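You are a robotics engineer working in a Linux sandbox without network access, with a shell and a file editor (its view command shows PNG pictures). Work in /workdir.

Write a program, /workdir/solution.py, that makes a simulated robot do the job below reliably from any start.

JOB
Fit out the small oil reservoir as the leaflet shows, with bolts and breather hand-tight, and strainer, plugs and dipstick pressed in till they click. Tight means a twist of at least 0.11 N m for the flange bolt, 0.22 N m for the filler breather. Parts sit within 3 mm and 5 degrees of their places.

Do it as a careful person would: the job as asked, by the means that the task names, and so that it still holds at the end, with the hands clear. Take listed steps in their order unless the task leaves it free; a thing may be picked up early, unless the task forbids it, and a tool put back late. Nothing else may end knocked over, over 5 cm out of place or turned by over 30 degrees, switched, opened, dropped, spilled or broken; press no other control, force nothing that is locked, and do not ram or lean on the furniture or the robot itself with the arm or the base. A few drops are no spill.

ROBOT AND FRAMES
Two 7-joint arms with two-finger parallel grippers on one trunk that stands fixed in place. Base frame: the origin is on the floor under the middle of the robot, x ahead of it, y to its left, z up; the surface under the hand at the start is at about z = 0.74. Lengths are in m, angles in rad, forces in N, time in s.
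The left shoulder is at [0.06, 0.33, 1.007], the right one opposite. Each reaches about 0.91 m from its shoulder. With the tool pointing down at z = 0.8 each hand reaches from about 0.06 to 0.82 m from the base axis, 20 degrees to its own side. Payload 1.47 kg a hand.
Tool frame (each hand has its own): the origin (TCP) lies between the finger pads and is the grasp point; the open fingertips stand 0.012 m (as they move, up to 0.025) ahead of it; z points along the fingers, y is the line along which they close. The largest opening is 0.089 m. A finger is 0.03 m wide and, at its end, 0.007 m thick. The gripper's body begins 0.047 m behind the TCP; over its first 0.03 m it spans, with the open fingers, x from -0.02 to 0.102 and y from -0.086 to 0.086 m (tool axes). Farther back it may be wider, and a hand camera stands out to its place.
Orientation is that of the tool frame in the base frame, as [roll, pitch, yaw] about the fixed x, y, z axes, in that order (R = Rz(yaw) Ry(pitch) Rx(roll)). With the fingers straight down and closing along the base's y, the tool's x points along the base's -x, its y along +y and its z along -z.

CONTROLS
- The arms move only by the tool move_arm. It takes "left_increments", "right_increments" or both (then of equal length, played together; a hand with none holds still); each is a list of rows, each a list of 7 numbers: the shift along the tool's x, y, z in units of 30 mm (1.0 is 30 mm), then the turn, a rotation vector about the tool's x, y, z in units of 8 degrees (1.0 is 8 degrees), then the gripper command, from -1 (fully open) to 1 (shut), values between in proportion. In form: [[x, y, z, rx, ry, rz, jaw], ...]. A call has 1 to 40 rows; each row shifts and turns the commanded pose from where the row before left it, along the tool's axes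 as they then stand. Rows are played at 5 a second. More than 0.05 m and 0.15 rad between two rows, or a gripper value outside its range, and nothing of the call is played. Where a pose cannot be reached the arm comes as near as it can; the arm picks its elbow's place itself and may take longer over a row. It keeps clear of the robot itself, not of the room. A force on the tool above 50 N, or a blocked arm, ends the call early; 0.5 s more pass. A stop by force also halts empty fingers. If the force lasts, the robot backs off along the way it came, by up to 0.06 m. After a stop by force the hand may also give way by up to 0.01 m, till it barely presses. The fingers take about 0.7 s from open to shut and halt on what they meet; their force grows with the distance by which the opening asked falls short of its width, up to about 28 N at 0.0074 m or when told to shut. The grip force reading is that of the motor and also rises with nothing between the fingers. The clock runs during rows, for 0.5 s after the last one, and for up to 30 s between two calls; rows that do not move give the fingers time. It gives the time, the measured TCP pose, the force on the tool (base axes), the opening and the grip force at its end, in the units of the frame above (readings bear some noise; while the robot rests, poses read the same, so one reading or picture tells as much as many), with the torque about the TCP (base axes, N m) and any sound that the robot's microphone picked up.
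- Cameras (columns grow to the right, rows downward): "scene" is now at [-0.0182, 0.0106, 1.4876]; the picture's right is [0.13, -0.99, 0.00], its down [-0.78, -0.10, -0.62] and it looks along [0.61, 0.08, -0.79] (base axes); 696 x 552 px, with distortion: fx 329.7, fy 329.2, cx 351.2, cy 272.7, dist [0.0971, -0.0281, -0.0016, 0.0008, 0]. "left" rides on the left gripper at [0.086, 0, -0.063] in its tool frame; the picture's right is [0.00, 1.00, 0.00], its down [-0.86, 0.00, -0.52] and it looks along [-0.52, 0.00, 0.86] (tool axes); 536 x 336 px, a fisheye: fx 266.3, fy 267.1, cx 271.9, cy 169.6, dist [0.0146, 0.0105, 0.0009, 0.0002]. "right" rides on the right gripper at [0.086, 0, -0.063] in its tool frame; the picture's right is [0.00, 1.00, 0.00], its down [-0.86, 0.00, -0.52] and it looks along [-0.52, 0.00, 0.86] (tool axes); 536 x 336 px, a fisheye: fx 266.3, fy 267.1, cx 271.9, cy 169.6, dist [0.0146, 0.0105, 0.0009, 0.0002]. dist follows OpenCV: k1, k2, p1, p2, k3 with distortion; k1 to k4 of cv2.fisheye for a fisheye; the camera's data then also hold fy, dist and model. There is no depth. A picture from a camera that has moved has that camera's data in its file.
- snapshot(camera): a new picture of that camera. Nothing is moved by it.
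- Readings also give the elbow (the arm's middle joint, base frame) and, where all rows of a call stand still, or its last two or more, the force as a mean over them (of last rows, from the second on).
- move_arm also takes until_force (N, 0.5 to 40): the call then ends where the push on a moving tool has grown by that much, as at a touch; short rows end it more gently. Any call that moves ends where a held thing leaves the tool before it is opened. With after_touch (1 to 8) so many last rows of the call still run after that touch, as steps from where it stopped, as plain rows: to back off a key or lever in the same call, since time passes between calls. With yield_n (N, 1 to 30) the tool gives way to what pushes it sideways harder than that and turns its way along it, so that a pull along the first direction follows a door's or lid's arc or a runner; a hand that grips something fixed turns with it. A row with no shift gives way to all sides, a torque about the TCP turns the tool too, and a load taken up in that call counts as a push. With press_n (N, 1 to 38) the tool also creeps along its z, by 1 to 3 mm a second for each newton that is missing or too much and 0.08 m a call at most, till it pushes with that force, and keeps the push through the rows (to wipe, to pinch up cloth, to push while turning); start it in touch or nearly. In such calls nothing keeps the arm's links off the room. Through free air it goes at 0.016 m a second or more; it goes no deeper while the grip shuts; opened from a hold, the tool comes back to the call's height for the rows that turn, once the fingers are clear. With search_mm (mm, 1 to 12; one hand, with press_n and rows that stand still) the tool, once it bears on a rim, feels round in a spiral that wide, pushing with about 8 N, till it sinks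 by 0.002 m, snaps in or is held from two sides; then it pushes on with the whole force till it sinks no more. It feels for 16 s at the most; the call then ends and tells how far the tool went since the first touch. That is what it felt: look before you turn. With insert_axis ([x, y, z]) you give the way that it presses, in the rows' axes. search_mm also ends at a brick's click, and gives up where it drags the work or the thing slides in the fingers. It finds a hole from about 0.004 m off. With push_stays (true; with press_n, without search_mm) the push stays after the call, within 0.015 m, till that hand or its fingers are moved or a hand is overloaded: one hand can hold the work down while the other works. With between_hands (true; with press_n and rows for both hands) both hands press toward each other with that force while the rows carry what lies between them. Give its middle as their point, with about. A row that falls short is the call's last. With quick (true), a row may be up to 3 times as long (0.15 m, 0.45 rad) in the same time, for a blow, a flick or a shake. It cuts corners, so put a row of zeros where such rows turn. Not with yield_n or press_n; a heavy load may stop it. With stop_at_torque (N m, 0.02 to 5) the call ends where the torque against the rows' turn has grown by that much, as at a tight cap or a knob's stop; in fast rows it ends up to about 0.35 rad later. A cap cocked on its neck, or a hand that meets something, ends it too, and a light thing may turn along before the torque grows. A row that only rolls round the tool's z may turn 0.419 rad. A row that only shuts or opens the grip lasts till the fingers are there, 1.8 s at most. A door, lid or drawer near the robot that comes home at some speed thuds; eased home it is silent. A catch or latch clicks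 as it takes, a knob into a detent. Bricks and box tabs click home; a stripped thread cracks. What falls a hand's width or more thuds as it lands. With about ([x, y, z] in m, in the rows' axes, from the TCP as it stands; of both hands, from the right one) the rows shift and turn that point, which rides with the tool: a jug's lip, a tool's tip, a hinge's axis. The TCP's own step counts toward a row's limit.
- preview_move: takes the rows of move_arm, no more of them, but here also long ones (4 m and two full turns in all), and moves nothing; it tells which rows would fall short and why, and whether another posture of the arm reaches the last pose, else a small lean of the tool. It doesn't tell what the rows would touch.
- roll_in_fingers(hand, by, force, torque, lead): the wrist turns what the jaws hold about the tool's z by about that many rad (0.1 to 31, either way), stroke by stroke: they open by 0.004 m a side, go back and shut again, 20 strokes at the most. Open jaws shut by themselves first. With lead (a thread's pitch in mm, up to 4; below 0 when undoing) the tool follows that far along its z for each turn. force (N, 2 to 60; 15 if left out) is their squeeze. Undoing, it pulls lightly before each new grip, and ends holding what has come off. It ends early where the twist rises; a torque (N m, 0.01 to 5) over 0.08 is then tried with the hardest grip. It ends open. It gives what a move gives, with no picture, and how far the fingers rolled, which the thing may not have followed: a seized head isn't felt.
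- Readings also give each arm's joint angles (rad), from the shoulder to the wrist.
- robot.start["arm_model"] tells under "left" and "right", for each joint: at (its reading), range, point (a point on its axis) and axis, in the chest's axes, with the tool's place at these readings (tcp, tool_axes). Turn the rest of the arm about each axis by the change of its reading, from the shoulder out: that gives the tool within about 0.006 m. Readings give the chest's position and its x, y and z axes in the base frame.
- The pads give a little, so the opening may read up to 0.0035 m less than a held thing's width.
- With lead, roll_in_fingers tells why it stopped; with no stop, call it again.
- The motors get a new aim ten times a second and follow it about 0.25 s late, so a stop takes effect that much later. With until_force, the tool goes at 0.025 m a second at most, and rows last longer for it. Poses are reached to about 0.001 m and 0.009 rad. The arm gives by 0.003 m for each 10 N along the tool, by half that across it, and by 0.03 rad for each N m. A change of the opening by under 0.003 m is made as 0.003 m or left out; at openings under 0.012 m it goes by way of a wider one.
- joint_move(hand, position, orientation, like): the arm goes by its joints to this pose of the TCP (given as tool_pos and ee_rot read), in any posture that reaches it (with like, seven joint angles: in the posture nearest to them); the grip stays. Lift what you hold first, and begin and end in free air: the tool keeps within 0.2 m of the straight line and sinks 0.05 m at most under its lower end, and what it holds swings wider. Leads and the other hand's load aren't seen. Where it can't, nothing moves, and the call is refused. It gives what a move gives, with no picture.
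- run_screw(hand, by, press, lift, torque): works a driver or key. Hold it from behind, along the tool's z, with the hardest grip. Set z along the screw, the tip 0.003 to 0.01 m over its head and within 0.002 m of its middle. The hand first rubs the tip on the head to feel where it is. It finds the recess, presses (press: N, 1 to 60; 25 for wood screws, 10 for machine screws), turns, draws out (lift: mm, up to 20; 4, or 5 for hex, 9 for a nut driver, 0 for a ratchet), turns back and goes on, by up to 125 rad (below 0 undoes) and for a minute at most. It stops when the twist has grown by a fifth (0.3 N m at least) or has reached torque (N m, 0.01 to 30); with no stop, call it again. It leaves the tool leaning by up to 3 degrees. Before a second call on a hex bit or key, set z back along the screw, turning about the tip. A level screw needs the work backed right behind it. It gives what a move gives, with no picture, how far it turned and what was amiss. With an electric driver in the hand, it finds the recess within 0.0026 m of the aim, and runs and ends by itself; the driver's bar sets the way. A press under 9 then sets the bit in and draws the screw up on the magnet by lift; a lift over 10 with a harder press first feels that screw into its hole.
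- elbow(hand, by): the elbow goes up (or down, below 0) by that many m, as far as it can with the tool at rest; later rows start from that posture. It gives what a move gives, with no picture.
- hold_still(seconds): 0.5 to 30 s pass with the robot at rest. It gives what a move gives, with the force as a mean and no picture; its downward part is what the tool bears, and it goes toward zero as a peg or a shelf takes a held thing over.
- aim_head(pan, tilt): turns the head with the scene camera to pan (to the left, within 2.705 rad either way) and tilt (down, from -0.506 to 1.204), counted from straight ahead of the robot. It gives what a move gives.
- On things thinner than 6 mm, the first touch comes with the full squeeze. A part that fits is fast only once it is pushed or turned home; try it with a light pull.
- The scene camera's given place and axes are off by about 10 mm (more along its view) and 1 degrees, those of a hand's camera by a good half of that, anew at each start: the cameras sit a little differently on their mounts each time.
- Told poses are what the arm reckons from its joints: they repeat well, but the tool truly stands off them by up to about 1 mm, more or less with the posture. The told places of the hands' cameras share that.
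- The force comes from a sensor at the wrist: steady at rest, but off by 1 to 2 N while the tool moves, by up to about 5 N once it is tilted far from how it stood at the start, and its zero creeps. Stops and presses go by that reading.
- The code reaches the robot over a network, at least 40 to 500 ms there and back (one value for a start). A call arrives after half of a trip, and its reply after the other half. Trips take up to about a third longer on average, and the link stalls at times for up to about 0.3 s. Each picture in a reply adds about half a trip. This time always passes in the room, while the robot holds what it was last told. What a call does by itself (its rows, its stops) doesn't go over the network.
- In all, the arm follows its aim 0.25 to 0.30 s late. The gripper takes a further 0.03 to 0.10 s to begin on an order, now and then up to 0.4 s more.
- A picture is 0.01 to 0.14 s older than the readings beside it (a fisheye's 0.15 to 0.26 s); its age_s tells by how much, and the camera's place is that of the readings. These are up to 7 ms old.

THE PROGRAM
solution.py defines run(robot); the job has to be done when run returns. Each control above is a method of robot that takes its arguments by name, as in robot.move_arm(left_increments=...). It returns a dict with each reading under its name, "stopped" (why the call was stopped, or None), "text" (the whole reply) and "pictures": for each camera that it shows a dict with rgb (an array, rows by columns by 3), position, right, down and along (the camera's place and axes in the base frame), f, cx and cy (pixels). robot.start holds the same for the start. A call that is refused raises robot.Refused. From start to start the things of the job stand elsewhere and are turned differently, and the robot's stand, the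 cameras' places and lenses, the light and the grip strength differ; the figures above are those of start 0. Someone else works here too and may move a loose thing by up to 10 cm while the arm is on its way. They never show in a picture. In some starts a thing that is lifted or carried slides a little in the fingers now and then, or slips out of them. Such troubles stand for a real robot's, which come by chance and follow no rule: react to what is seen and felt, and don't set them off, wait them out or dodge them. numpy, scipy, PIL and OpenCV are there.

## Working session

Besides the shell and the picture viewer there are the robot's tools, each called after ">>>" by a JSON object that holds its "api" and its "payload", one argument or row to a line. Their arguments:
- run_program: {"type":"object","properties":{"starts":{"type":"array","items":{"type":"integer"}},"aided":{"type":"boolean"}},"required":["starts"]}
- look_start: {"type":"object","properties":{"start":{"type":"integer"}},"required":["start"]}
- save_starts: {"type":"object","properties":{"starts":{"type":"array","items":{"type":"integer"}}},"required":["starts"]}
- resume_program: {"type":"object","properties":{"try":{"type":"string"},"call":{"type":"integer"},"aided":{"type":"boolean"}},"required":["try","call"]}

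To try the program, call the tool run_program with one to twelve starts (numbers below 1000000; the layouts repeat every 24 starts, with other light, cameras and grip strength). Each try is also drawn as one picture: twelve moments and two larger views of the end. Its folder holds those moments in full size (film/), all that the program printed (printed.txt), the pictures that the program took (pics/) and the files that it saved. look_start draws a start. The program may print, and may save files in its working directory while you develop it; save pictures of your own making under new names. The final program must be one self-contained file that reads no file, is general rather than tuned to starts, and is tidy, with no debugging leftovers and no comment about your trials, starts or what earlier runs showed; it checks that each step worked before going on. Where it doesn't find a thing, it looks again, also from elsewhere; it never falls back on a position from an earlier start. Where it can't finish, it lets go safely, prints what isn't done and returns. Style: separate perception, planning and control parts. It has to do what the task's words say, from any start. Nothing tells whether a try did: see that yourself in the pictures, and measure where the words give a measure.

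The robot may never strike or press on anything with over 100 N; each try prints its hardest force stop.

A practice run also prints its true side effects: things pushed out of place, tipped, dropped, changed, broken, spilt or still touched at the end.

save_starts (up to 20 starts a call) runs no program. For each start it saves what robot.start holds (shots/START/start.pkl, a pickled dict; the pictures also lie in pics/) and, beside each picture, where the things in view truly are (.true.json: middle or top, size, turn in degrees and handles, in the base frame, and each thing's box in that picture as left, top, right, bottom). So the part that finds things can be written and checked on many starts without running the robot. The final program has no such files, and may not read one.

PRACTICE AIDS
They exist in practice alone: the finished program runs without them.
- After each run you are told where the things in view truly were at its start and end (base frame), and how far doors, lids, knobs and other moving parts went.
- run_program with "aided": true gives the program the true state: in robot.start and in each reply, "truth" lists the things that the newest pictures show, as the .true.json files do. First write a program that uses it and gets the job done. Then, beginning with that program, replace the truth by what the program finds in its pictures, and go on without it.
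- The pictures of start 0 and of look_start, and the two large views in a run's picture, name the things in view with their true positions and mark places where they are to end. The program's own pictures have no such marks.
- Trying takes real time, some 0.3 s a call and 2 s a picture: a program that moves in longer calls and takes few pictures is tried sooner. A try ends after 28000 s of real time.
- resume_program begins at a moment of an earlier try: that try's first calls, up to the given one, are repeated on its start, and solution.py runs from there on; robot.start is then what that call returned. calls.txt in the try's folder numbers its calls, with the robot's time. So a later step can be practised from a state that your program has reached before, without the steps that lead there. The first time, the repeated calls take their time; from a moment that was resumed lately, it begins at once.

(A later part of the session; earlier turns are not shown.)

```bash
cd /workdir && cat src/d_finding.py
```

```text
def bench_tint(views, tank):
    """The colour of the bench round the reservoir, as this camera shows it."""
    points = tank.out(grid(span(-0.22, 0.22, 0.01), span(-0.45, 0.45, 0.01), [-BENCH_BELOW_FLANGE]))
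    colours = []
    for view in views:
        pixels, shown = view.shows(points, [(TANK, tank)])
        colours.append(view.sample(view.rgb, pixels[None])[0, shown])
    colours = np.vstack(colours)
    red, green, blue = np.log(colours[colours.max(1) <= max(CLIPPED, np.percentile(colours.max(1), 5))] + 8.0).T
    return np.median([red - blue, red + blue - 2 * green], 1)


def resting(kind, tilts, step):
    """The frames in which the thing can rest with these tilts, its anchor over the origin."""
    def angles(period):
        return span(0, period, step)[:-1] if period else [0]

    frames = []
    for tilt in tilts:
        for azimuth, spin in grid(angles(2 * np.pi if np.sin(tilt) > 0.01 else 0), angles(kind.period)):
            axes = about_z(azimuth) @ turn([0, tilt, 0]) @ about_z(spin)
            height = -(kind.shape.corners @ axes[2]).min() + (0 if tilt else kind.lift)
            frames.append(Frame(np.r_[-(axes @ kind.anchor)[:2], height], axes))
    return frames


class BenchMap:
    """Views laid together on level planes, to find things on the bench by their colours."""
    CELL, COARSE = 2 * MM, 4

    def __init__(self, views, outline):
        self.views, self.low = views, outline.min(0)[:2]
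        self.size = self.COARSE * np.ceil(np.ptp(outline, axis=0)[:2] / self.CELL / self.COARSE).astype(int)
        self.coarse = [low + self.CELL * (np.arange(0, size, self.COARSE) + (self.COARSE - 1) / 2)
                       for low, size in zip(self.low, self.size)]
        rim = sample_lines(outline, np.roll(outline, -1, 0), 0.01)[0]
        self.beyond = [cv2.fillPoly(np.ones(view.size[::-1], np.uint8), [np.int32(view.project(rim).clip(-4000, 4000))], 0)
                       for view in views]

    def place(self, cells):
        return self.low + self.CELL * np.asarray(cells)

    def fuse(self, images, z, screens):
        """The weighted mean of one image for each view on this plane, and where it is known."""
        points = grid(*self.coarse, [z]).reshape(*(self.size // self.COARSE), 3)
        total = weight = 0
        for view, image, beyond in zip(self.views, images, self.beyond):
            covered = np.max([beyond, *(view.silhouette(*screen) for screen in [*view.fingers, *screens])], 0)
            pixels, rays = view.project(points), view.camera.at - points
            trust = view.in_picture(pixels) * (0.3 * rays[..., 2].clip(0) / (rays ** 2).sum(2)) ** 3
            u, v, trust = cv2.split(cv2.resize(np.dstack([pixels, trust]).astype(np.float32), self.size[::-1]))
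            trust = trust * (cv2.remap(cv2.dilate(covered, np.ones((4, 4))), u, v, cv2.INTER_NEAREST, borderValue=1) == 0)
            total, weight = total + trust * cv2.remap(image, u, v, cv2.INTER_LINEAR), weight + trust
        return total / (weight + 1e-9), (weight > 0.06).astype(np.float32)

    def stencil(self, kind, frame):
        """The thing's painted part from above, and a band round it."""
        reach = int(np.linalg.norm(frame.out(kind.paint)[:, :2], axis=1).max() / self.CELL) + 8
        inside = np.zeros((2 * reach + 1,) * 2, np.float32)
        for solid in kind.shape.solids[kind.painted]:
            cells = np.round(frame.out(solid.corners)[:, 1::-1] / self.CELL + reach).astype(np.int32)
            cv2.fillConvexPoly(inside, cv2.convexHull(cells), 1)
        apart = ndimage.distance_transform_edt(inside == 0)
        return inside, np.float32((apart > 1.5) & (apart < 6))

    def spot(self, kind, z, screens, count):
        """The likeliest frames of the thing on a top at this height."""
        images = [view.likeness(kind.tint) for view in self.views]
        frames, scores, planes = resting(kind, kind.tilts, np.clip(9 * MM / kind.radius, 5 * DEG, 60 * DEG)), [], {}
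        for frame in frames:
            height = round((frame.out(kind.anchor)[2] + frame.out(kind.paint)[:, 2].max()) / 2 / 0.004) * 0.004
            if height not in planes:
                like, known = self.fuse(images, z + height, screens)
                planes[height] = like * known, known
            inside, band = self.stencil(kind, frame)
            means = [cv2.filter2D(planes[height][0], -1, part, borderType=cv2.BORDER_CONSTANT)
                     / np.maximum(cv2.filter2D(planes[height][1], -1, part, borderType=cv2.BORDER_CONSTANT), least * part.sum())
                     for part, least in ((inside, 0.75), (band, 0.3))]
            scores.append(means[0] - means[1])
        best, which = np.max(scores, 0), np.argmax(scores, 0)
        found = []
        while len(found) < count and best.max() > 0.2:
            cell = np.unravel_index(best.argmax(), best.shape)
            found.append(frames[which[cell]].moved(np.r_[self.place(cell), z]))
            cv2.circle(best, (int(cell[1]), int(cell[0])), int(1.5 * min(kind.radius, 0.06) / self.CELL), 0, -1)
        return found


@dataclass
class Sighting:
    """A thing's place, with how well its colour and its edges bear that out (0 to 1)."""
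    frame: Frame
    colour: float
    edges: float

    @property
    def score(self):
        return (self.colour + 2 * self.edges) / 3

    @property
    def gone(self):
        return self.edges < 0.2 and self.colour < 0.6


def sighting(kind, views, frame, screens):
    colours = []
    for view in views:
        pixels, shown = view.shows(frame.out(kind.swatches), screens)
        colours += [*view.sample(view.likeness(kind.tint), pixels[None])[0, shown]]
    return Sighting(frame, sum(colours) / max(len(colours), 10), share_seen(views, kind.shape, frame, screens))


def best_views(kind, views, frame, screens, count):
    """The views that show the thing largest."""
    sizes = np.array([view.shows(frame.out(kind.swatches), screens)[1].mean() / np.linalg.norm(view.camera.at - frame.at)
                      for view in views])
    return [views[i] for i in np.argsort(-sizes)[:count] if sizes[i] > 0.3 * sizes.max()]


def refine(kind, views, frame, screens):
    """Fit a resting thing closely. One that stands on an end is kept plumb."""
    lean = 0.06 if np.sin(frame.tilt) > 0.01 else 0
    return fit(views, kind.shape, frame, np.diag([2 * MM, 2 * MM, 1 * MM, lean, lean, 0.06]), screens)


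def merit(views, shape, frame, screens):
    return search(views, shape, [frame], np.zeros((1, 3)), screens)[0]


SIZE = 22
def rough_fits(kind, views, frames, reach, lifts, screens):
    """The thing's best placements from these starting frames, shifted sideways by up to `reach` and up by `lifts`:
    the very best, and the best of each other way in which its axis may point."""
    pixel = min(view.pixel_at(frames[0].at) for view in views)
    shifts = grid(*[span(-reach, reach, max(1.6 * pixel, reach / 10))] * 2, lifts)
    tries = sorted((search(views, kind.shape, [frame], shifts, screens) for frame in frames), key=lambda found: -found[0])
    rivals = []
    for _, frame in tries:
        if all(frame.axis @ rival.axis < np.cos(35 * DEG) for rival in rivals):
            rivals.append(frame)
    return {*rivals[:6], *(frame for _, frame in tries[:3])}


def best_fit(kind, views, frames, screens):
    return max((refine(kind, views, frame, screens) for frame in frames),
               key=lambda frame: merit(views, kind.shape, frame, screens))


def recognise(kind, views, rough, z, screens, lifts=(0,), tilts=None):
    """Find out how a thing rests on a top at height z, or `lifts` over it, near its rough place."""
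    if len(kind.tilts) > 1:
        spot = np.r_[rough.out(kind.anchor)[:2], z]
        frames = [frame.moved(spot) for frame in resting(kind, tilts or kind.tilts, 20 * DEG)]
        coarse = [view.shrunk(np.clip(SIZE * view.pixel_at(spot) / kind.shape.radius, 0.33, 1)) for view in views]
        frames = rough_fits(kind, coarse, frames, max(8 * MM, 0.45 * kind.shape.radius), lifts, screens)
        frames = [refine(kind, coarse, frame, screens) for frame in frames]
        return sighting(kind, views, best_fit(kind, views, frames, screens), screens)
    wide = [kind.radius / 4, kind.radius / 8] if kind.radius > 0.1 else [max(kind.radius / 5, 8 * MM)]
    for reach in (*wide, 8 * MM):
        yaws = np.add.outer(span(-reach, reach, max(2 * MM, reach / 10)) / kind.radius,
                            np.arange(0, kind.period - 0.1, np.pi / 2))
        middle = np.r_[rough.out(kind.anchor)[:2], z + kind.lift + kind.half_height + kind.anchor[2]]
        frames = [Frame(middle, about_z(rough.yaw + yaw)) @ Frame(-kind.anchor) for yaw in yaws.ravel()]
        rough = best_fit(kind, views, rough_fits(kind, views, frames or [rough], reach, lifts, screens), screens)
    return sighting(kind, views, rough, screens)


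def fit_in_hand(kind, view, held, screens):
    """Where the held thing is in the tool's axes, allowing for a slide downward, and the share of its edges seen."""
    across, still = view.tool.axes[:, 1], np.zeros(3)
    along = np.cross(across, UP)
    shifts = grid(span(-2 * MM, 10 * MM, 0.5 * MM), [-3 * MM, 0, 3 * MM] if kind.radius > 0.05 else [0]) @ np.array([-UP, along])
    frame = search([view], kind.shape, [view.tool @ held], shifts, screens)[1]
    freedoms = np.array([[*along * 0.7 * MM, *still], [*across * 0.5 * MM, *still], [*UP * 3 * MM, *still],
                         [*still, *across * 0.01], [*still, *frame.axis * 0.06]])
    frame = fit([view], kind.shape, frame, freedoms, screens)
    return view.tool.inverse() @ frame, share_seen([view], kind.shape, frame, screens)


def fit_offered(kind, views, frame, screens):
    """Where a part that one hand offers to the other is, as both cameras show it, and the share of its edges seen."""
    shifts = grid(*[span(-3 * MM, 3 * MM, 0.75 * MM)] * 2, span(-8 * MM, 3 * MM, 0.75 * MM))
    frame = search(views, kind.shape, [frame], shifts, screens)[1]
    frame = fit(views, kind.shape, frame, np.diag([1 * MM] * 3 + [0.03] * 3), screens)
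    return frame, share_seen(views, kind.shape, frame, screens)


@dataclass(eq=False)
class Thing:
    kind: Kind
    frame: Frame = None     # where it was last known to be
    known: bool = False     # whether it is still taken to be there
    seat: Seat = None       # on which it has been put
    done: bool = False      # whether it has been made fast there and checked
    turned: float = 0       # how far it has been screwed in
    setbacks: int = 0       # how often a trip with it has failed
    failed: tuple = ()      # the headings with which the fingers did not get hold of it
    doubts: int = 0         # how often a passing look has missed it


class Scene:
    """What is known of the bench and of the things on it."""
    SEEN, SURE = 0.40, 0.45     # scores of a sighting
    # The order of looking: large things first. Kinds that look alike vie for the same spots.
    TIERS = [(LEAFLET,), (GASKET,), (COVER,), (HOLDER,), (STAND,), (DIPSTICK,), (STRAINER, BREATHER),
             (SCREEN, BLUE_PLUG, RED_PLUG), (BOLT,)]

    def __init__(self, tank):
        self.tank = tank
        self.things = [Thing(kind) for tier in self.TIERS for kind in tier
                       for _ in range(len(BOLT_HOLES) if kind is BOLT else 1)]
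        self.rest = []          # the shape and frame of the gasket's rest
        self.mistakes = []      # kinds and places at which a close look found nothing

    @property
    def z(self):
        return self.tank.at[2] - BENCH_BELOW_FLANGE

    @property
    def outline(self):
        return self.tank.out(BENCH_TOP)

    def all(self, kind):
        return [thing for thing in self.things if thing.kind is kind]

    def solids(self, *leaving_out):
        """The shape and frame of everything whose place is known."""
        return [(TANK, self.tank), *self.rest,
                *((thing.kind.shape, thing.frame) for thing in self.things if thing.known and thing not in leaving_out)]

    def lost(self, *kinds):
        return [thing for thing in self.things if not thing.known and (not kinds or thing.kind in kinds)]

    def find(self, views):
        """Look for the lost things in these views."""
        chart = BenchMap(views, self.outline)
        for tier in self.TIERS:
            seen = [(kind, found) for kind in tier if self.lost(kind) for found in self.candidates(kind, chart)]
            for kind, found in sorted(seen, key=lambda pair: -self.credit(*pair)):
                taken = any(other.known and np.linalg.norm(other.frame.at - found.frame.at) < 1.5 * kind.radius
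                            for other in self.things if other.kind in tier)
                if self.lost(kind) and not taken and self.credit(kind, found) > self.SEEN:
                    self.record(self.lost(kind)[0], found.frame)

    def candidates(self, kind, chart):
        screens = self.solids()
        spots = chart.spot(kind, self.z, screens, len(self.lost(kind)) + 2)
        if kind is DIPSTICK:
            spots += [stand.frame for stand in self.all(STAND) if stand.known]
        return [recognise(kind, views, spot, self.z, screens) for spot in spots
                if (views := best_views(kind, chart.views, spot, screens, 3))]

    def credit(self, kind, found):
        """A sighting's score, less something for each time that a close look there found nothing."""
        return found.score - 0.1 * sum(kind is other and np.linalg.norm(at - found.frame.at) < 0.01
                                       for other, at in self.mistakes)

    def record(self, thing, frame):
        thing.frame, thing.known = frame, True
        if thing.kind is GASKET and not self.rest:
            self.rest = [(REST.shape, Frame(np.r_[frame.at[:2], self.z + REST.half_height], frame.axes))]

    def distrust(self, thing):
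        thing.known = False
        self.mistakes.append((thing.kind, thing.frame.at))

    def measure(self, thing, views):
        """Find the thing exactly in close views of it. Tells whether it is there."""
        kind, screens = thing.kind, self.solids(thing)
        below = thing.frame.out(kind.shape.corners)[:, 2].min()
        top = below if below > self.z + 0.04 else self.z
        lifts = span(-kind.lift, 0 if kind.lift else 24 * MM, 3 * MM)
        found = recognise(kind, views, thing.frame, top, screens, lifts)
        if kind.low_grips and (found.score < 0.52 or found.frame.tilt > 10 * DEG):
            propped = recognise(kind, views, thing.frame, top, screens, lifts[:3], tuple(span(20, 160, 20) * DEG))
            found = max(found, propped, key=lambda one: one.score - 0.02 * (one is propped))
        note('measured', kind.name, found.colour, found.edges)
        thing.frame = found.frame
        if found.score < self.SURE:
            self.distrust(thing)
        return thing.known

    def sight_seat(self, views, tank, seat, hiding=()):
        """The reservoir's frame, corrected by what these views show round the seat."""
        cover = self.all(COVER)[0]
        if seat.on_cover:
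            shape, local, screens = COVER.shape, Frame(cover.seat.home), self.solids(cover)
        else:
            shape, local, screens = TANK, Frame(np.zeros(3)), self.solids()[1:]
        frame = fit(views, shape, tank @ local, np.diag([1.5 * MM, 1.5 * MM, 0, 0, 0, 0.008]), [*screens, *hiding])
        return frame @ local.inverse()

    def find_on_seat(self, thing, seat, views, tank):
        """Tells whether these views show the part sitting on this seat, and if so, takes note of how."""
        kind, screens = thing.kind, self.solids(thing)
        spins = span(0, kind.period, 10 * DEG)[:-1] if kind.period and not seat.keyed else [0]
        frames = [tank @ Frame(seat.home, about_z(spin)) for spin in spins]
        shifts = grid(*[span(-1 * MM, 1 * MM, 1 * MM)] * 2, span(-1 * MM, seat.bears + 2 * MM, 1 * MM))
        frame = search(views, kind.shape, frames, shifts, screens)[1]
        frame = fit(views, kind.shape, frame, np.diag([0.5 * MM, 0.5 * MM, 1 * MM, 0, 0, 0.03]), screens)
        found, off = sighting(kind, views, frame, screens), tank.into(frame.at) - seat.home
        note('on seat', kind.name, found.colour, found.edges, off * 1e3, truth=(kind, frame))
        if found.edges < 0.3 or found.colour < 0.3 or np.hypot(*off[:2]) > 3 * MM or off[2] > seat.bears + 3 * MM:
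            return False
        self.record(thing, Frame(tank.out(seat.home), frame.axes))
        return True

    def notice_changes(self, views, target):
        """Forget the places of the target's neighbours that are no longer there. Tells whether there were any."""
        gone = []
        for thing in self.things:
            if not thing.known or thing.seat or thing is target or thing.kind is LEAFLET or thing.doubts > 1:
                continue
            screens, points = self.solids(thing), thing.frame.out(thing.kind.swatches)
            showing = [view for view in views if view.shows(points, screens)[1].mean() > 0.6
                       and np.linalg.norm(view.camera.at - thing.frame.at) < 0.3]
            if showing:
                frame = refine(thing.kind, showing, thing.frame, screens)
                if sighting(thing.kind, showing, frame, screens).gone:
                    gone.append(thing)
        for thing in gone:
            thing.known, thing.doubts = False, thing.doubts + 1
        return bool(gone)
```

```bash
cd /workdir && cat src/c_perception.py; cat dev/rec.py; cat dev/lib.py; cat dev/ed.py
```

```text
# ======================================================================================
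# Perception
# ======================================================================================

CHANCE_EDGE = 0.25      # an outline with less support than this speaks against a placement
CLIPPED = 248           # the level from which a colour channel may be overexposed


class View:
    """One picture, with the camera's place and the things that stand in the camera's way."""
    BINS = 8

    def __init__(self, picture, tool=None, gap=OPENING, mount=np.zeros(6), bench_tint=(0, 0)):
        self.rgb, self.lens, self.tool, self.bench_tint = picture["rgb"], picture, tool, bench_tint
        axes = np.c_[picture["right"], picture["down"], picture["along"]]
        self.told = Frame(np.array(picture["position"], float), Rotation.from_matrix(axes).as_matrix())
        self.fingers = [] if tool is None else [(fingers(round(gap / MM)), tool)]
        self.size = np.array(self.rgb.shape[1::-1])
        self.image = cv2.GaussianBlur(np.log(self.rgb.astype(np.float32) + 24), (0, 0), 0.6)
        self.likenesses = {}
        self.tank = None        # where this view alone shows the reservoir
        self.mount(mount)

    def mount(self, error):
        """Correct the camera's told place by a shift and a turn in its own axes."""
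        self.camera = self.told @ Frame(error[:3], turn(error[3:]))
        self.silhouettes = {}

    def shrunk(self, scale):
        """The same view with fewer pixels: fine texture is gone, and edges are met from further off."""
        lens = self.lens
        view = View({**lens, "rgb": cv2.resize(self.rgb, None, fx=scale, fy=scale, interpolation=cv2.INTER_AREA),
                     **{key: lens[key] * scale for key in ("f", "fy")},
                     **{key: (lens[key] + 0.5) * scale - 0.5 for key in ("cx", "cy")}})
        view.camera, view.fingers = self.camera, self.fingers
        return view

    def pixel_at(self, point):
        """The size of a pixel at this point."""
        return np.linalg.norm(self.camera.at - point) / self.lens["f"]

    def project(self, points):
        x, y, z = np.moveaxis(self.camera.into(points), -1, 0)
        k = self.lens["dist"]
        if len(k) == 4:
            off_axis = np.hypot(x, y) + 1e-12
            angle = np.arctan2(off_axis, z)
            scale = angle * np.polyval([*k[::-1], 1], angle ** 2) / off_axis
            u, v = x * scale, y * scale
        else:
            x, y = np.clip([x, y] / np.maximum(z, 1e-3), -1.6, 1.6)
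            r2 = x * x + y * y
            scale = 1 + r2 * (k[0] + r2 * (k[1] + r2 * k[4]))
            u = x * scale + 2 * k[2] * x * y + k[3] * (r2 + 2 * x * x)
            v = y * scale + 2 * k[3] * x * y + k[2] * (r2 + 2 * y * y)
        return np.stack([self.lens["f"] * u + self.lens["cx"], self.lens["fy"] * v + self.lens["cy"]], -1)

    def in_picture(self, pixels):
        centred = np.abs(pixels - (self.size - 1) / 2)
        return (centred < self.size / 2 - 4).all(-1) & (centred.sum(-1) < 0.448 * self.size.sum())

    def silhouette(self, shape, frame):
        """The pixels that this thing covers."""
        if (shape, frame) not in self.silhouettes:
            mask = np.zeros(self.size[::-1], np.uint8)
            for faces in (frame.out(faces) for solid in shape.solids for faces in solid.faces()):
                ahead = (self.camera.into(faces)[..., 2] > 0).any(1)
                for face in np.round(self.project(faces[ahead]).clip(-4000, 4000)).astype(np.int32):
                    cv2.fillPoly(mask, [face], 1)
            self.silhouettes[shape, frame] = mask
        return self.silhouettes[shape, frame]

    def shows(self, points, screens=()):
        """The points' pixels, and which are in plain view; `screens` are (shape, frame) pairs."""
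        pixels = self.project(points)
        shown = self.in_picture(pixels)
        u, v = np.where(shown[:, None], pixels + 0.5, 0).astype(int).T
        for shape, frame in [*self.fingers, *screens]:
            behind = shown & (self.silhouette(shape, frame)[v, u] > 0)
            if behind.any():
                shown[behind] = ~shape.hides(frame.into(points[behind]), frame.into(self.camera.at))
        return pixels, shown

    def sample(self, image, pixels):
        pixels = pixels.astype(np.float32)
        return cv2.remap(image, pixels[..., 0], pixels[..., 1], cv2.INTER_LINEAR, borderMode=cv2.BORDER_REPLICATE)

    @cached_property
    def tints(self):
        """Each pixel's colour regardless of brightness: red against blue, and both against green.

        Where glare on the wood overexposes green or red, they are made up from the other channels.
        """
        red, green, blue = np.moveaxis(cv2.GaussianBlur(np.log(self.rgb.astype(np.float32) + 8), (0, 0), 0.7), 2, 0)
        red_lead, green_lead = np.float32([[0.5, 0.5], [0.5, -0.5]]) @ np.float32(self.bench_tint)
        top = np.log(CLIPPED + 8)
        green = np.where((green > top) & (blue < top - 0.1), np.maximum(green, blue + green_lead), green)
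        red = np.where(red > top, np.maximum(red, green + red_lead + 0.65 * (green - blue - green_lead)), red)
        return np.dstack([red - blue, red + blue - 2 * green])

    def likeness(self, tint):
        """How much each pixel differs from the bench in the way of this tint, from 0 to 1."""
        if tint not in self.likenesses:
            axes = np.array([tint, [-tint[1], tint[0]]]) / np.dot(tint, tint)
            along, across = np.moveaxis((self.tints - self.bench_tint) @ axes.T, 2, 0)
            self.likenesses[tint] = np.float32((along / 0.8).clip(0, 1) * (3 - along).clip(0, 1)
                                               * np.exp(-(across / (0.12 + 0.25 * along.clip(0))) ** 2))
        return self.likenesses[tint]

    @cached_property
    def edges(self):
        """For each of BINS directions, how clear an edge across it is at each pixel (0 to 1)."""
        gx, gy = (cv2.Sobel(self.image, -1, *order, scale=1 / 8) for order in ((1, 0), (0, 1)))
        slopes = [np.sqrt(((np.cos(a) * gx + np.sin(a) * gy) ** 2).mean(2), dtype=np.float32)
                  for a in np.arange(self.BINS) * np.pi / self.BINS]
        clear = [np.maximum(slope - 0.9 * slopes[i - self.BINS // 2] - 0.008, 0) for i, slope in enumerate(slopes)]
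        return np.array([cv2.GaussianBlur(c / (c + 0.025), (0, 0), 0.7) for c in clear])


@dataclass
class Trace:
    """A shape's outline as it should show in one view."""
    points: np.ndarray      # base frame
    pixels: np.ndarray
    normals: np.ndarray     # in the picture, across the edge
    lengths: np.ndarray     # pixels of edge that each point stands for
    slopes: np.ndarray      # pixels for each metre of shift, (n, 2, 3)


def trace(view, shape, frame, screens=()):
    points, directions, lengths = shape.outline(frame.into(view.camera.at))
    points, directions = frame.out(points), directions @ frame.axes.T
    pixels, shown = view.shows(points, screens)
    points, directions, lengths, pixels = points[shown], directions[shown], lengths[shown], pixels[shown]
    slopes = (view.project(points[:, None] + 1e-5 * np.eye(3)) - pixels[:, None]).transpose(0, 2, 1) / 1e-5
    along = (slopes @ directions[..., None])[..., 0]
    return Trace(points, pixels, unit(along[:, ::-1] * [1, -1]), lengths * np.linalg.norm(along, axis=1), slopes)


def edge_support(view, outline, shifts=np.zeros((1, 3))):
    """For each shift of the shape, the pixels of its outline that lie on a clear edge."""
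    moved = outline.pixels[..., None] + outline.slopes @ shifts.T
    u, v = (np.clip(moved[:, i] + 0.5, 0, view.size[i] - 1).astype(np.int32) for i in (0, 1))
    bins = np.round(bearing(outline.normals) * view.BINS / np.pi).astype(int) % view.BINS
    return outline.lengths @ view.edges[bins[:, None], v, u]


def share_seen(views, shape, frame, screens=()):
    """How much of the shape's outline the pictures bear out, from 0 to 1."""
    outlines = [trace(view, shape, frame, screens) for view in views]
    return (sum(edge_support(view, outline)[0] for view, outline in zip(views, outlines))
            / max(sum(outline.lengths.sum() for outline in outlines), 20))


def search(views, shape, frames, shifts, screens=()):
    """The best score and placement among these frames, each tried at all these small shifts."""
    scores = np.zeros((len(frames), len(shifts)))
    for i, frame in enumerate(frames):
        for view in views:
            outline = trace(view, shape, frame, screens)
            scores[i] += edge_support(view, outline, shifts) - CHANCE_EDGE * outline.lengths.sum()
    i, j = np.unravel_index(scores.argmax(), scores.shape)
    return scores[i, j], frames[i].moved(shifts[j])


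def edge_offsets(view, outline, reach):
    """How far the picture's edge lies from each outline point, and how much to trust that."""
    steps = np.arange(-reach - 1, reach + 1.01, 0.5)
    across = outline.pixels[:, None] + steps[:, None] * outline.normals[:, None]
    along = (outline.normals[:, ::-1] * [1, -1])[:, None]
    profile = sum(view.sample(view.image, across + k * along) for k in (-1, 0, 1)) / 3
    slope = np.sqrt(((profile[:, 2:] - profile[:, :-2]) ** 2).mean(2))
    before, here, after, steps = slope[:, :-2], slope[:, 1:-1], slope[:, 2:], steps[2:-2]
    merit = np.where((here >= before) & (here >= after), here / (here + 0.05), 0)
    pick = (merit / (1 + 0.5 * (steps / reach) ** 2)).argmax(1)
    before, here, after, merit = (a[np.arange(len(pick)), pick] for a in (before, here, after, merit))
    offsets = steps[pick] + 0.25 * (before - after) / np.minimum(before - 2 * here + after, -1e-6)
    return offsets, np.where(here > 0.015, merit, 0) * np.minimum(outline.lengths, 3)


def fit(views, shape, frame, freedoms, screens=(), reaches=(3, 2.5, 2, 1.5, 1.5)):
    """Move the shape onto the pictures' edges.

    Each row of `freedoms` is a shift and a turn (base axes) that it is about as likely to be off by.
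    """
    total = np.zeros(len(freedoms))
    for reach in reaches:
        rows, offsets, weights = [], [], []
        for view in views:
            outline = trace(view, shape, frame, screens)
            if len(outline.points) > 5:
                pull = (outline.normals[:, None] @ outline.slopes)[:, 0]
                rows.append(np.c_[pull, np.cross(outline.points - frame.at, pull)] @ freedoms.T)
                found = edge_offsets(view, outline, reach)
                offsets.append(found[0])
                weights.append(found[1])
        if not rows:
            break
        rows, offsets, weights = np.vstack(rows), np.concatenate(offsets), np.concatenate(weights)
        step = np.zeros(len(freedoms))
        for _ in range(4):
            trust = 0.3 * weights / (1 + ((offsets - rows @ step) / (0.4 * reach)) ** 2)
            step = np.linalg.solve((rows.T * trust) @ rows + np.eye(len(step)), rows.T @ (trust * offsets) - total)
        total += step
        frame = frame.moved(*np.split(step @ freedoms, 2))
    return frame


def find_tank(view, bench):
    """The reservoir's rough place in the scene picture: a bright flange round a dark opening."""
    step = 2 * MM
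    x, y = np.meshgrid(span(-0.08, 0.08, step), span(-0.13, 0.13, step), indexing="ij")
    pattern = np.where((np.abs(x) < 0.066) & (np.abs(y) < 0.062), 1.0, 0.3) * (np.hypot(x, y) > 0.042)
    xs, ys = span(0.2, 0.95, step), span(-0.5, 0.5, step)
    plane = grid(xs, ys, [bench + BENCH_BELOW_FLANGE]).reshape(len(xs), len(ys), 3)
    blue = view.sample(view.rgb[..., 2].astype(np.float32), view.project(plane))
    match = cv2.matchTemplate(blue, pattern.astype(np.float32), cv2.TM_CCOEFF_NORMED)
    i, j = np.unravel_index(np.argmax(match), match.shape)
    return Frame(plane[i + len(x) // 2, j + x.shape[1] // 2]), match[i, j]


def tank_in_view(view, guess, reach):
    """The reservoir's place as this one view alone shows it, and the share of its edges found."""
    tiles, ray = grid(*[span(-reach, reach, 0.02)] * 2, [0]), unit(guess.at - view.camera.at)
    frames = [guess.moved(tile, UP * yaw * DEG) for tile in tiles for yaw in span(-6, 6, 2)]
    shifts = grid(*[span(-0.011, 0.011, 2 * MM)] * 2, span(-0.016, 0.016, 4 * MM)) @ np.array([[1, 0, 0], [0, 1, 0], ray])
    frame = search([view], TANK, frames, shifts)[1]
    frame = fit([view], TANK, frame, np.diag([0.01] * 3 + [0.002, 0.002, 0.02]), reaches=(6, 5, 4))
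    frame = fit([view], TANK, frame, np.diag([0.01] * 3 + [0.02] * 3))
    return frame, share_seen([view], TANK, frame)


def calibrate(views, guess, height_doubt):
    """The camera's mounting error and the reservoir's place that best explain these views of it."""
    points = TANK.samples[0][::8]
    seen = [view.project(view.tank.out(points)) for view in views]
    doubts = np.array([0.005] * 3 + [0.012] * 3 + [0.05, 0.05, height_doubt, 0.2])
    views = [copy(view) for view in views]

    def misfit(x):
        tank = Frame(guess.at + x[6:9], about_z(x[9]))
        for view in views:
            view.mount(x[:6])
        errors = [(view.project(tank.out(points)) - pixels).ravel() for view, pixels in zip(views, seen)]
        return np.r_[np.concatenate(errors) * 0.4, x / doubts]

    best = least_squares(misfit, np.zeros(10), x_scale=1e-3).x
    return best[:6], Frame(guess.at + best[6:9], about_z(best[9]))


# ---------------------------------------------------------------- development recorder
import pickle as _pickle, time as _time
CAP=2600
class _Enough(BaseException): pass
class _Recorder:
    def __init__(s,robot):
        s._r=robot; s.start=robot.start; s.Refused=robot.Refused; s.log=[]; s.last=robot.start; s.n=0; s.calls=open('trace.txt','w'); s.tag=''; s.truth=[]
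    def held(s,r,h):
        if not r.get('truth') or r[h+'_finger_gap']>.06: return ''
        F=Frame(np.array(r[h+'_tool_pos']),Rotation.from_euler('xyz',r[h+'_ee_rot']).as_matrix())
        T=[t for t in r['truth'] if _NAMES.get(t['name'])==s.part]
        if not T: return ''
        t=min(T,key=lambda t:np.linalg.norm(t['centre']-F.at))
        return 'PART %s %s %s tilt %s'%(s.part,t['centre'],np.round(F.into(np.array(t['centre']))*1e3,1).tolist(),t.get('tilt'))
    part=''
    def __getattr__(s,name):
        def f(**k):
            s.n+=1
            try: r=getattr(s._r,name)(**k)
            except s.Refused as e:
                print(s.n,name,'REFUSED',e,file=s.calls,flush=True); raise
            if name=='snapshot':
                c=k['camera']; s.log.append(dict(pic={**r['pictures'][c],'rgb':cv2.imencode('.png',r['pictures'][c]['rgb'])[1]},cam=c,tag=s.tag,truth=r.get('truth'),state={a:b for a,b in s.last.items() if a not in('pictures','truth','arm_model','text')},n=s.n))
                print(s.n,'snapshot',c,'#%d'%(len(s.log)-1),s.tag,file=s.calls,flush=True)
            else:
                s.last=r
                if r['clock']>CAP: raise _Enough()
                h=k.get('hand') or ('left' if 'left_increments' in k else 'right')
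                o={a:(round(b,3) if isinstance(b,float) else b) for a,b in k.items() if 'increments' not in a and a not in('hand','like','position','orientation','insert_axis')}
                x={a:str(b)[:70 if a=='stopped' else 160] for a,b in r.items() if b is not None and not a.startswith(('stopped in','left_','right_','chest','head','pictures','truth','text','clock','stops so')) and 'joints allow' not in a}
                print(s.n,r['clock'],name[:5],h[0],len(k.get(h+'_increments',[])),o or '',r[h+'_tool_pos'],r[h+'_ee_rot'],'F',r[h+'_wrist_force'],'T',r[h+'_torque'],'g',r[h+'_finger_gap'],'q',np.round(r[h+'_joint angles'],1).tolist(),x or '',s.held(r,h),file=s.calls,flush=True)
            return r
        return f
_NAMES={'suction strainer':'strainer','cork gasket':'gasket','cover plate':'cover','flange bolt':'bolt','filler screen':'screen','filler breather':'breather','blue port plug':'blue plug','red port plug':'red plug','dipstick':'dipstick','dipstick stand':'dipstick stand','bolt holder':'holder'}
def note(*a,truth=None):
    out=[x if isinstance(x,(str,bool)) else np.round(np.array(x,float),3 if np.ndim(x)==0 else 2 if np.abs(x).max()<1 else 1).tolist() for x in a]
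    if truth and REC.log and REC.log[-1]['truth']:
        T=[t for t in REC.log[-1]['truth'] if _NAMES.get(t['name'])==truth[0].name]
        if T:
            t=min(T,key=lambda t:np.linalg.norm(t['centre']-truth[1].at)); out+=['err',np.round((truth[1].at-t['centre'])*1e3,1).tolist(),'tilt %.0f/%d'%(truth[1].tilt/DEG,t['tilt'])]
    print('##',REC.n,REC.last['clock'],'#%d'%(len(REC.log)-1),*out,file=REC.calls,flush=True)
_print=print
def print(*a,**k):
    if 'file' not in k: _print('##',REC.n,REC.last['clock'],'#%d'%(len(REC.log)-1),*a,file=REC.calls,flush=True); a=('[%d]'%REC.n,*a)
    if 'file' in k or not str(a[1:2]).startswith("('Trying"): _print(*a,**k)
_Fitter=Fitter
class Fitter(_Fitter):
    def __init__(s,r): global FIT; FIT=s; super().__init__(r)
    def pick(s,hand,thing,move,views):
        REC.part=thing.kind.name; super().pick(hand,thing,move,views); g=hand.grasp; REC.tag='gripped'; hand.look(); REC.log[-1]['held']=(g.kind.name,g.held.at,g.held.axes); REC.tag=''
        note('gripped',g.held.at*1e3,g.lean/DEG)
    def check_grasp(s,hand):
        g=hand.grasp
        try: return super().check_grasp(hand)
        finally: REC.log[-1]['held']=(g.kind.name,g.held.at,g.held.axes)
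_look=Hand.look
def _look2(s):
    v=_look(s); REC.log[-1].update(mount=s.mount,bench_tint=s.bench_tint,tank=s.tank and (s.tank.at,s.tank.yaw),things=[(t.kind.name,t.frame.at,t.frame.axes,t.known) for t in FIT.scene.things if t.frame is not None]); return v
Hand.look=_look2
_run=run
def run(robot):
    global REC
    REC=_Recorder(robot); t=_time.process_time()
    try: _run(REC)
    except _Enough: print('CUT OFF')
    finally:
        _pickle.dump(REC.log,open('log.pkl','wb')); print('cpu',round(_time.process_time()-t),'pictures',len(REC.log))
import sys,glob,pickle,time,json
sys.path.insert(0,'/workdir/dev')
from mont import mont
for _f in sorted(glob.glob('/workdir/src/*.py')): exec(compile(open(_f).read(),_f,'exec'))
np.set_printoptions(precision=4,suppress=True,linewidth=200)
def mkview(d,mount=np.zeros(6)):
    h=d['cam']
    if d['pic']['rgb'].ndim<3: d['pic']['rgb']=cv2.imdecode(d['pic']['rgb'],1)
    if h=='scene': return View(d['pic'])
    st=d['state']; v=View(d['pic'],Frame(np.array(st[h+'_tool_pos']),Rotation.from_euler('xyz',st[h+'_ee_rot']).as_matrix()),st[h+'_finger_gap'],mount); v.d=d; return v
def draw(v,items,scale=3,box=None,centre=None):
    im=cv2.resize(v.rgb,None,fx=scale,fy=scale,interpolation=cv2.INTER_CUBIC); allp=[]
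    for shape,frame in items:
        for u in trace(v,shape,frame).pixels: cv2.circle(im,tuple(np.round(((u+.5)*scale-.5)*16).astype(int)),12,(0,255,0),-1,cv2.LINE_AA,4)
    if box is not None:
        c=v.project(items[0][1].at if centre is None else centre)*scale; im=cv2.getRectSubPix(im,(int(box*scale),int(box*scale)),tuple(map(float,c)))
    return im
NAMES={'suction strainer':'strainer','cork gasket':'gasket','cover plate':'cover','flange bolt':'bolt','filler screen':'screen','filler breather':'breather','blue port plug':'blue plug','red port plug':'red plug','dipstick':'dipstick','dipstick stand':'stand','bolt holder':'holder','gasket rest':'rest','leaflet':'leaflet'}
def true_frame(t):
    n=NAMES[t['name']]; R=about_z((t['yaw']+(90 if n in('gasket','cover') else 0))*DEG)
    if t.get('tilt'): R=R@turn([0,t['tilt']*DEG,0])
    return Frame(np.array(t['centre'],float),R)
def load(run):
    L=pickle.load(open(run+'/log.pkl','rb'))
    V=[]
    for d in L:
        v=mkview(d,L[0][d['cam']][0] if d['cam']!='scene' else np.zeros(6)); v.d=d; v.tag=d['tag']; v.cam=d['cam']; V.append(v)
    tanks={h:Frame(L[0][h][1],about_z(L[0][h][2])) for h in('left','right')}
    for h in tanks:
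        bt=bench_tint([v for v in V if v.cam==h and v.tag=='tank'],tanks[h])
        for v in V:
            if v.cam==h: v.bench_tint=bt
    return V,tanks
def closes(run):
    V,tanks=load(run); G={}
    for v in V:
        if v.tag.startswith('close'): G.setdefault(v.tag,[]).append(v)
    for tag,vs in G.items():
        w=tag.split(); n=' '.join(w[1:-2]); c=np.array(list(map(float,w[-2:])))
        T=[t for t in vs[-1].d['truth'] if NAMES.get(t['name'])==n]
        if not T: continue
        t=min(T,key=lambda t:np.linalg.norm(t['centre'][:2]-c))
        if np.linalg.norm(t['centre'][:2]-c)<.01: yield n,t,vs,tanks[vs[0].cam]
RUNS=sorted(glob.glob('/workdir/runs/016_*'))
KINDS={'strainer':STRAINER,'gasket':GASKET,'cover':COVER,'bolt':BOLT,'screen':SCREEN,'breather':BREATHER,'blue plug':BLUE_PLUG,'red plug':RED_PLUG,'dipstick':DIPSTICK,'stand':STAND,'holder':HOLDER,'rest':REST,'leaflet':LEAFLET}
SHAPES={k:v.shape for k,v in KINDS.items()}
def layout(s):
    """a Scene filled from the truth of a saved start"""
    st=pickle.load(open(f'/workdir/shots/{s}/start.pkl','rb')); T={}
    for f in glob.glob(f'/workdir/shots/{s}/pics/*.true.json'):
        for t in json.load(open(f))['things']: T[t['name'],tuple(t['centre'])]=t
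    for r in RUNS:
        if int(r.split('start')[1])%24==s:
            L=pickle.load(open(r+'/log.pkl','rb')); T={}
            for d in L[:14]:
                for t in d['truth']: T[t['name'],tuple(np.round(t['centre'],2)) if 'bolt' in t['name'] else 0]=t
    T=list(T.values()); rough=find_tank(View(st['pictures']['scene']),.74)[0].at
    h=[np.array(t['centre'])+[.12,.295,.125] for t in T if t['name']=='bolt holder'][0]
    at=h if np.linalg.norm(h-rough)<.03 else np.r_[np.round((rough[0]-.02)/.05)*.05+.02,np.round((rough[1]+.01)/.05)*.05-.01,.876]
    sc=Scene(Frame(at))
    for t in T:
        k=KINDS[NAMES[t['name']]]; free=[x for x in sc.all(k) if not x.known]
        if free: sc.record(free[0],true_frame(t))
    return st,sc
def load2(run):
    L=pickle.load(open(run+'/log.pkl','rb')); V=[]
    for i,d in enumerate(L):
        v=mkview(d,d.get('mount',np.zeros(6))); v.d=d; v.tag=d['tag']; v.cam=d['cam']; v.bench_tint=d.get('bench_tint',(0,0)); v.i=i; V.append(v)
    return V
KN={**KINDS,'dipstick stand':STAND}
def scene_at(v):
    sc=Scene(Frame(v.d['tank'][0],about_z(v.d['tank'][1]))); used=[]
    seats=[s for st in LEAFLET_STEPS for s in st]
    for n,at,ax,known in v.d['things']:
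        t=[x for x in sc.all(KN[n]) if x.frame is None][0]; t.frame=Frame(at,ax); t.known=known
        for s in seats:
            if known and s.kind is t.kind and np.linalg.norm(sc.tank.out(s.home)-at)<.006: t.seat=s; t.done=True
    if 'rest' in v.d and v.d['rest']: sc.rest=[(REST.shape,Frame(*v.d['rest']))]
    return sc
def truth_near(v,name,at):
    T=[t for t in v.d['truth'] if NAMES.get(t['name'])==name]
    return min(T,key=lambda t:np.linalg.norm(t['centre']-at)) if T else None
def note(*a,**k): pass
def sub(p,a,b):
    s=open(p).read(); assert s.count(a)==1,(p,a,s.count(a)); open(p,'w').write(s.replace(a,b))
def cut(p,a,z,b):
    s=open(p).read(); assert s.count(a)==1,(p,a,s.count(a)); i=s.index(a); j=s.index(z,i+1) if z else len(s); open(p,'w').write(s[:i]+b+s[j:])
A,B,C,D,E_,F,G,H=['/workdir/src/'+n+'.py' for n in 'a_geometry b_shapes c_perception d_finding e_planning f_grasping g_control h_job'.split()]
R='/workdir/dev/rec.py'
```

```bash
cd /workdir && cat dev/t42.py; echo ------; cat dev/t40.py; echo -----; cat dev/t34.py; ls runs | tail -30; ls tmp | head -50
```

```text
# general-orientation feasibility near the far wall of layout 12
exec(open('dev/lib.py').read())
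st=pickle.load(open('/workdir/shots/12/start.pkl','rb'))
tank=Frame(np.array([.57,.04,.876])); ter=Terrain(.74,[(TANK,tank)])
sh=np.array([.06,-.33,1.007]); rng=np.random.default_rng(0)
def reach(at,R):
    z=R[...,2]; c=at-.247*z; d=sh-c; al=(d*z).sum(-1); rad=np.sqrt((d*d).sum(-1)-al**2)
    return np.hypot(al,rad-.076)
N=400000
az=rng.uniform(-np.pi,np.pi,N); tl=np.arccos(rng.uniform(.15,1,N)); sp=rng.uniform(-np.pi,np.pi,N)
R=turn(level(az)*tl[:,None])@about_z(sp)@np.diag([1,-1,-1.])
for what,gap in(('grasp',25),('nudge',0),('nudge',89)):
    tip=fingertip(gap*MM)
    if what=='grasp': loc=np.c_[rng.uniform(-.013,.013,N),np.zeros(N),tip-rng.uniform(.002,.012,N)]; P=np.array([.676,-.029,.7585])
    else: loc=np.c_[rng.choice([-.015,.015],N),rng.choice([-1,1],N)*(gap/2+7.5)*MM,np.full(N,tip)]; P=np.array([.676+.003,-.029,.7585])
    at=P-(R@loc[...,None])[...,0]; r=reach(at,R); ok=np.flatnonzero(r<.648); C=hand_cloud(gap); good=[]
    for i in range(0,len(ok),5000):
        o=ok[i:i+5000]; pts=(C.astype('f4')@R[o].astype('f4').transpose(0,2,1))+at[o,None].astype('f4'); good+=list(o[ter.room(pts,0)>0])
    good=np.array(good,int); print(what,gap,len(ok),len(good))
    for i in good[np.argsort(r[good])][:12]:
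        print('  reach %.3f tilt %d toward %d  y-axis dip %d  x axis'%(r[i],tl[i]/DEG,bearing(R[i][:,2])/DEG,np.arcsin(R[i][2,1])/DEG),np.round(R[i][:,0],2),np.round(loc[i]*1e3))
    if len(good): print('  least dip',np.abs(np.arcsin(R[good,2,1])).min()/DEG)
------
# first-seen truth of the things for runs of the same layout
import sys,glob,pickle,numpy as np
for lay in map(int,sys.argv[1:]):
  for r in sorted(glob.glob('runs/0[12]*_start*')):
    s=int(r.split('start')[1])
    if s%24!=lay: continue
    try: L=pickle.load(open(r+'/log.pkl','rb'))
    except Exception: continue
    T={}
    for d in L[:18]:
        for t in d.get('truth') or []:
            n=t['name']
            k=(n,tuple(np.round(t['centre'][:2],2))) if 'bolt' in n and 'holder' not in n else n
            T.setdefault(k,t)
    if T: print(r[5:],' '.join('%s(%.3f,%.3f,%d)'%(t['name'].split()[-1][:4],*t['centre'][:2],t.get('tilt',0)) for k,t in sorted(T.items(),key=lambda x:str(x[0])) if any(w in t['name'] for w in('bolt','breather','dipst'))))
-----
# planning coverage for toppled or moved parts
exec(open('dev/lib.py').read())
cv2.setNumThreads(1)
st=pickle.load(open('/workdir/shots/0/start.pkl','rb')); arms=[Arm(n,st) for n in('left','right')]
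name=sys.argv[1]; kind=KN[name]; rng=np.random.default_rng(int(sys.argv[2])); N=int(sys.argv[3])
runs=sorted(glob.glob('runs/021_*'))+sorted(glob.glob('runs/016_*'))[:0]
S=[]
for r in runs:
    L=pickle.load(open(r+'/log.pkl','rb')); d=next((d for d in L if d.get('things')),None)
    if d: 
        d={k:d[k] for k in('tank','things')}; S.append((r[-3:],d))
class V: pass
for n in range(N):
    r,d=S[rng.integers(len(S))]; v=V(); v.d=d; sc=scene_at(v)
    for stp in LEAFLET_STEPS:
        if any(s.kind is kind for s in stp): seats=[s for s in stp if s.kind is kind]; break
        for s in stp:
            t=[t for t in sc.all(s.kind) if not t.seat][0]; t.frame=sc.tank@Frame(s.home); t.seat=s; t.known=True
    T=[t for t in sc.all(kind) if t.known]
    if not T: continue
    th=T[rng.integers(len(T))]; ter=terrain_of(sc,th)
    for _ in range(200):
        tilt=kind.tilts[1] if len(kind.tilts)>1 and rng.random()<.75 else 0
        F=resting(replace(kind,lift=0),[tilt],7*DEG); f=F[rng.integers(len(F))]
        f=f.moved(np.r_[th.frame.at[:2]+level(rng.uniform(0,7))[:2]*rng.uniform(.01,.1),sc.z])
        P=f.out(skin(kind.shape.solids,.004))
        if (ter.height(P,0)<sc.z+.002).all() and cv2.pointPolygonTest(np.float32(sc.outline[:,:2]),f.at[:2],True)>.02: break
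    else: continue
    th.frame=f; seat_=seats[rng.integers(len(seats))]; t0=time.time()
    p=plan_trip(arms,sc,th,seat_)
    o='NONE' if p is None else '%s%d(%.1f) %s%s'%(p.pick.arm.name[0],round(p.pick.pose[4]/DEG),p.pick.cost,'H%.1f '%p.handover.cost if p.handover else '','SHIFT' if p.put is None else ('seat' if p.seat is seat_ else 'spot')+' %d(%.1f)'%(round(p.put.pose[4]/DEG),p.put.cost))
    if p and p.seat is not seat_:
        g=p.put.grasp if p.put else p.pick.grasp
        if plan_set_down(p.put.arm if p.put else p.pick.arm,sc,ter,g) is None: o+=' NO SETDOWN'
    print(r,np.round(sc.tank.into(f.at)[:2]*1e3),np.round(f.at[:2],2),'tilt %d az %d'%(f.tilt/DEG,bearing(f.axis)/DEG),'%.0fs'%(time.time()-t0),o,flush=True)
021_start127
021_start128
021_start129
021_start130
021_start131
024_start2
025_start132
025_start133
025_start134
025_start135
025_start136
025_start137
025_start138
025_start139
025_start140
025_start141
025_start142
025_start143
026_start144
026_start145
026_start146
026_start147
026_start148
026_start149
026_start150
026_start151
026_start152
026_start153
026_start154
026_start155
a.png
a.txt
b.png
b.txt
c.png
c1.txt
close.pkl
d.png
hands.png
leaf0.png
m.png
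m1.png
o0.txt
o1.txt
ov0.png
ov1.png
ov2.png
ov3.png
p1.py
p2.py
p3.py
t28.py
tank_rough.pkl
truth2.pkl
```

```bash
cd /workdir && export OMP_NUM_THREADS=1; python3 dev/t40.py 9 12 1; python3 dev/t42.py; du -sh runs; df -h . | tail -1
```

```text
016_start105 bolt(0.310,-0.149,0) bolt(0.318,-0.247,0) bolt(0.401,-0.295,0) bolt(0.626,0.147,0) hold(0.400,-0.155,0) dips(0.509,-0.078,0) stan(0.509,-0.078,0) brea(0.665,-0.139,0)
021_start129 bolt(0.310,-0.149,0) bolt(0.318,-0.247,0) bolt(0.401,-0.295,0) bolt(0.626,0.147,0) hold(0.400,-0.155,0) dips(0.509,-0.078,0) stan(0.509,-0.078,0) brea(0.665,-0.139,0)
026_start153 bolt(0.310,-0.149,0) bolt(0.318,-0.247,0) bolt(0.401,-0.295,0) bolt(0.626,0.147,0) hold(0.400,-0.155,0) dips(0.509,-0.078,0) stan(0.509,-0.078,0) brea(0.665,-0.139,0)
025_start132 bolt(0.514,-0.431,0) bolt(0.561,-0.292,0) bolt(0.580,-0.220,0) bolt(0.676,-0.029,0) hold(0.450,-0.255,0) dips(0.583,-0.128,0) stan(0.583,-0.128,0) brea(0.556,-0.358,0)
014_start1 bolt(0.409,0.116,0) bolt(0.432,-0.169,0) bolt(0.622,-0.308,146) bolt(0.692,-0.126,0) hold(0.528,-0.354,0) dips(0.661,-0.305,0) stan(0.661,-0.305,0) brea(0.426,-0.522,0)
021_start121 bolt(0.409,0.116,0) bolt(0.432,-0.169,0) bolt(0.622,-0.308,146) bolt(0.692,-0.126,0) hold(0.528,-0.354,0) dips(0.661,-0.306,0) stan(0.661,-0.306,0) brea(0.426,-0.522,0)
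026_start145 bolt(0.409,0.116,0) bolt(0.432,-0.169,0) bolt(0.622,-0.308,146) bolt(0.692,-0.126,0) hold(0.528,-0.354,0) dips(0.661,-0.306,0) stan(0.661,-0.306,0) brea(0.426,-0.522,0)
grasp 25 207195 36
  reach 0.569 tilt 52 toward 91  y-axis dip -52  x axis [1.   0.03 0.01] [-12.   0.  22.]
  reach 0.592 tilt 51 toward 98  y-axis dip -50  x axis [0.98 0.2  0.08] [-10.   0.  22.]
  reach 0.595 tilt 51 toward 99  y-axis dip -51  x axis [0.98 0.21 0.05] [-8.  0. 21.]
  reach 0.597 tilt 49 toward 99  y-axis dip -49  x axis [0.97 0.22 0.06] [-11.   0.  23.]
  reach 0.598 tilt 46 toward 99  y-axis dip -45  x axis [0.94 0.31 0.15] [-13.   0.  20.]
  reach 0.603 tilt 51 toward 102  y-axis dip -51  x axis [ 0.98  0.17 -0.05] [-7.  0. 21.]
  reach 0.603 tilt 45 toward 102  y-axis dip -44  x axis [0.94 0.33 0.12] [-10.   0.  20.]
  reach 0.609 tilt 54 toward 103  y-axis dip 51  x axis [-0.91 -0.36 -0.21] [ 9.  0. 22.]
  reach 0.609 tilt 47 toward 104  y-axis dip -47  x axis [0.93 0.35 0.12] [-7.  0. 19.]
  reach 0.610 tilt 50 toward 103  y-axis dip -48  x axis [0.9  0.38 0.19] [-9.  0. 23.]
  reach 0.614 tilt 48 toward 104  y-axis dip -48  x axis [0.94 0.32 0.1 ] [-13.   0.  21.]
  reach 0.615 tilt 51 toward 105  y-axis dip -50  x axis [0.95 0.32 0.06] [-7.  0. 22.]
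  least dip 39.12684261306966
nudge 0 204067 971
  reach 0.546 tilt 60 toward 82  y-axis dip -59  x axis [ 0.98 -0.18 -0.1 ] [-15.   8.  24.]
  reach 0.547 tilt 58 toward 83  y-axis dip -58  x axis [ 0.99 -0.15 -0.05] [-15.   8.  24.]
  reach 0.548 tilt 60 toward 83  y-axis dip -60  x axis [ 0.98 -0.16 -0.08] [-15.   8.  24.]
  reach 0.549 tilt 55 toward 83  y-axis dip -55  x axis [ 1.   -0.08  0.05] [-15.  -8.  24.]
  reach 0.549 tilt 64 toward 83  y-axis dip -64  x axis [ 0.99 -0.11  0.  ] [-15.   8.  24.]
  reach 0.549 tilt 62 toward 83  y-axis dip -61  x axis [ 0.97 -0.18 -0.14] [-15.   8.  24.]
  reach 0.550 tilt 50 toward 83  y-axis dip -50  x axis [ 0.99 -0.13 -0.03] [-15.  -8.  24.]
  reach 0.550 tilt 64 toward 83  y-axis dip -62  x axis [ 0.98 -0.18 -0.13] [-15.   8.  24.]
  reach 0.554 tilt 60 toward 84  y-axis dip -56  x axis [ 0.94 -0.24 -0.26] [-15.   8.  24.]
  reach 0.555 tilt 60 toward 84  y-axis dip -55  x axis [ 0.93 -0.24 -0.28] [-15.   8.  24.]
  reach 0.556 tilt 58 toward 85  y-axis dip -57  x axis [ 0.97 -0.18 -0.16] [-15.   8.  24.]
  reach 0.556 tilt 53 toward 86  y-axis dip -52  x axis [ 0.98 -0.17 -0.14] [-15.  -8.  24.]
  least dip 3.3969080719320055
nudge 89 203954 443
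  reach 0.579 tilt 73 toward 91  y-axis dip -73  x axis [1.   0.03 0.01] [-15.  52.  12.]
  reach 0.583 tilt 59 toward 85  y-axis dip -44  x axis [ 0.79 -0.36 -0.49] [-15.  52.  12.]
  reach 0.584 tilt 15 toward 68  y-axis dip 10  x axis [-0.91 -0.38 -0.19] [15. 52. 12.]
  reach 0.586 tilt 59 toward 86  y-axis dip -46  x axis [ 0.81 -0.33 -0.48] [-15.  52.  12.]
  reach 0.587 tilt 59 toward 86  y-axis dip -43  x axis [ 0.78 -0.35 -0.52] [-15.  52.  12.]
  reach 0.587 tilt 52 toward 86  y-axis dip -42  x axis [ 0.83 -0.37 -0.42] [-15.  52.  12.]
  reach 0.588 tilt 67 toward 86  y-axis dip -50  x axis [ 0.82 -0.26 -0.51] [-15.  52.  12.]
  reach 0.590 tilt 58 toward 88  y-axis dip -47  x axis [ 0.86 -0.29 -0.43] [-15.  52.  12.]
  reach 0.591 tilt 53 toward 87  y-axis dip -41  x axis [ 0.81 -0.37 -0.45] [-15.  52.  12.]
  reach 0.593 tilt 49 toward 87  y-axis dip -40  x axis [ 0.83 -0.38 -0.41] [-15.  52.  12.]
  reach 0.594 tilt 67 toward 87  y-axis dip -47  x axis [ 0.78 -0.27 -0.56] [-15.  52.  12.]
  reach 0.594 tilt 56 toward 88  y-axis dip -42  x axis [ 0.81 -0.34 -0.47] [-15.  52.  12.]
  least dip 0.19761812119817404
3.1G	runs
/dev/vda        252G  4.9G   77G   6% /
```

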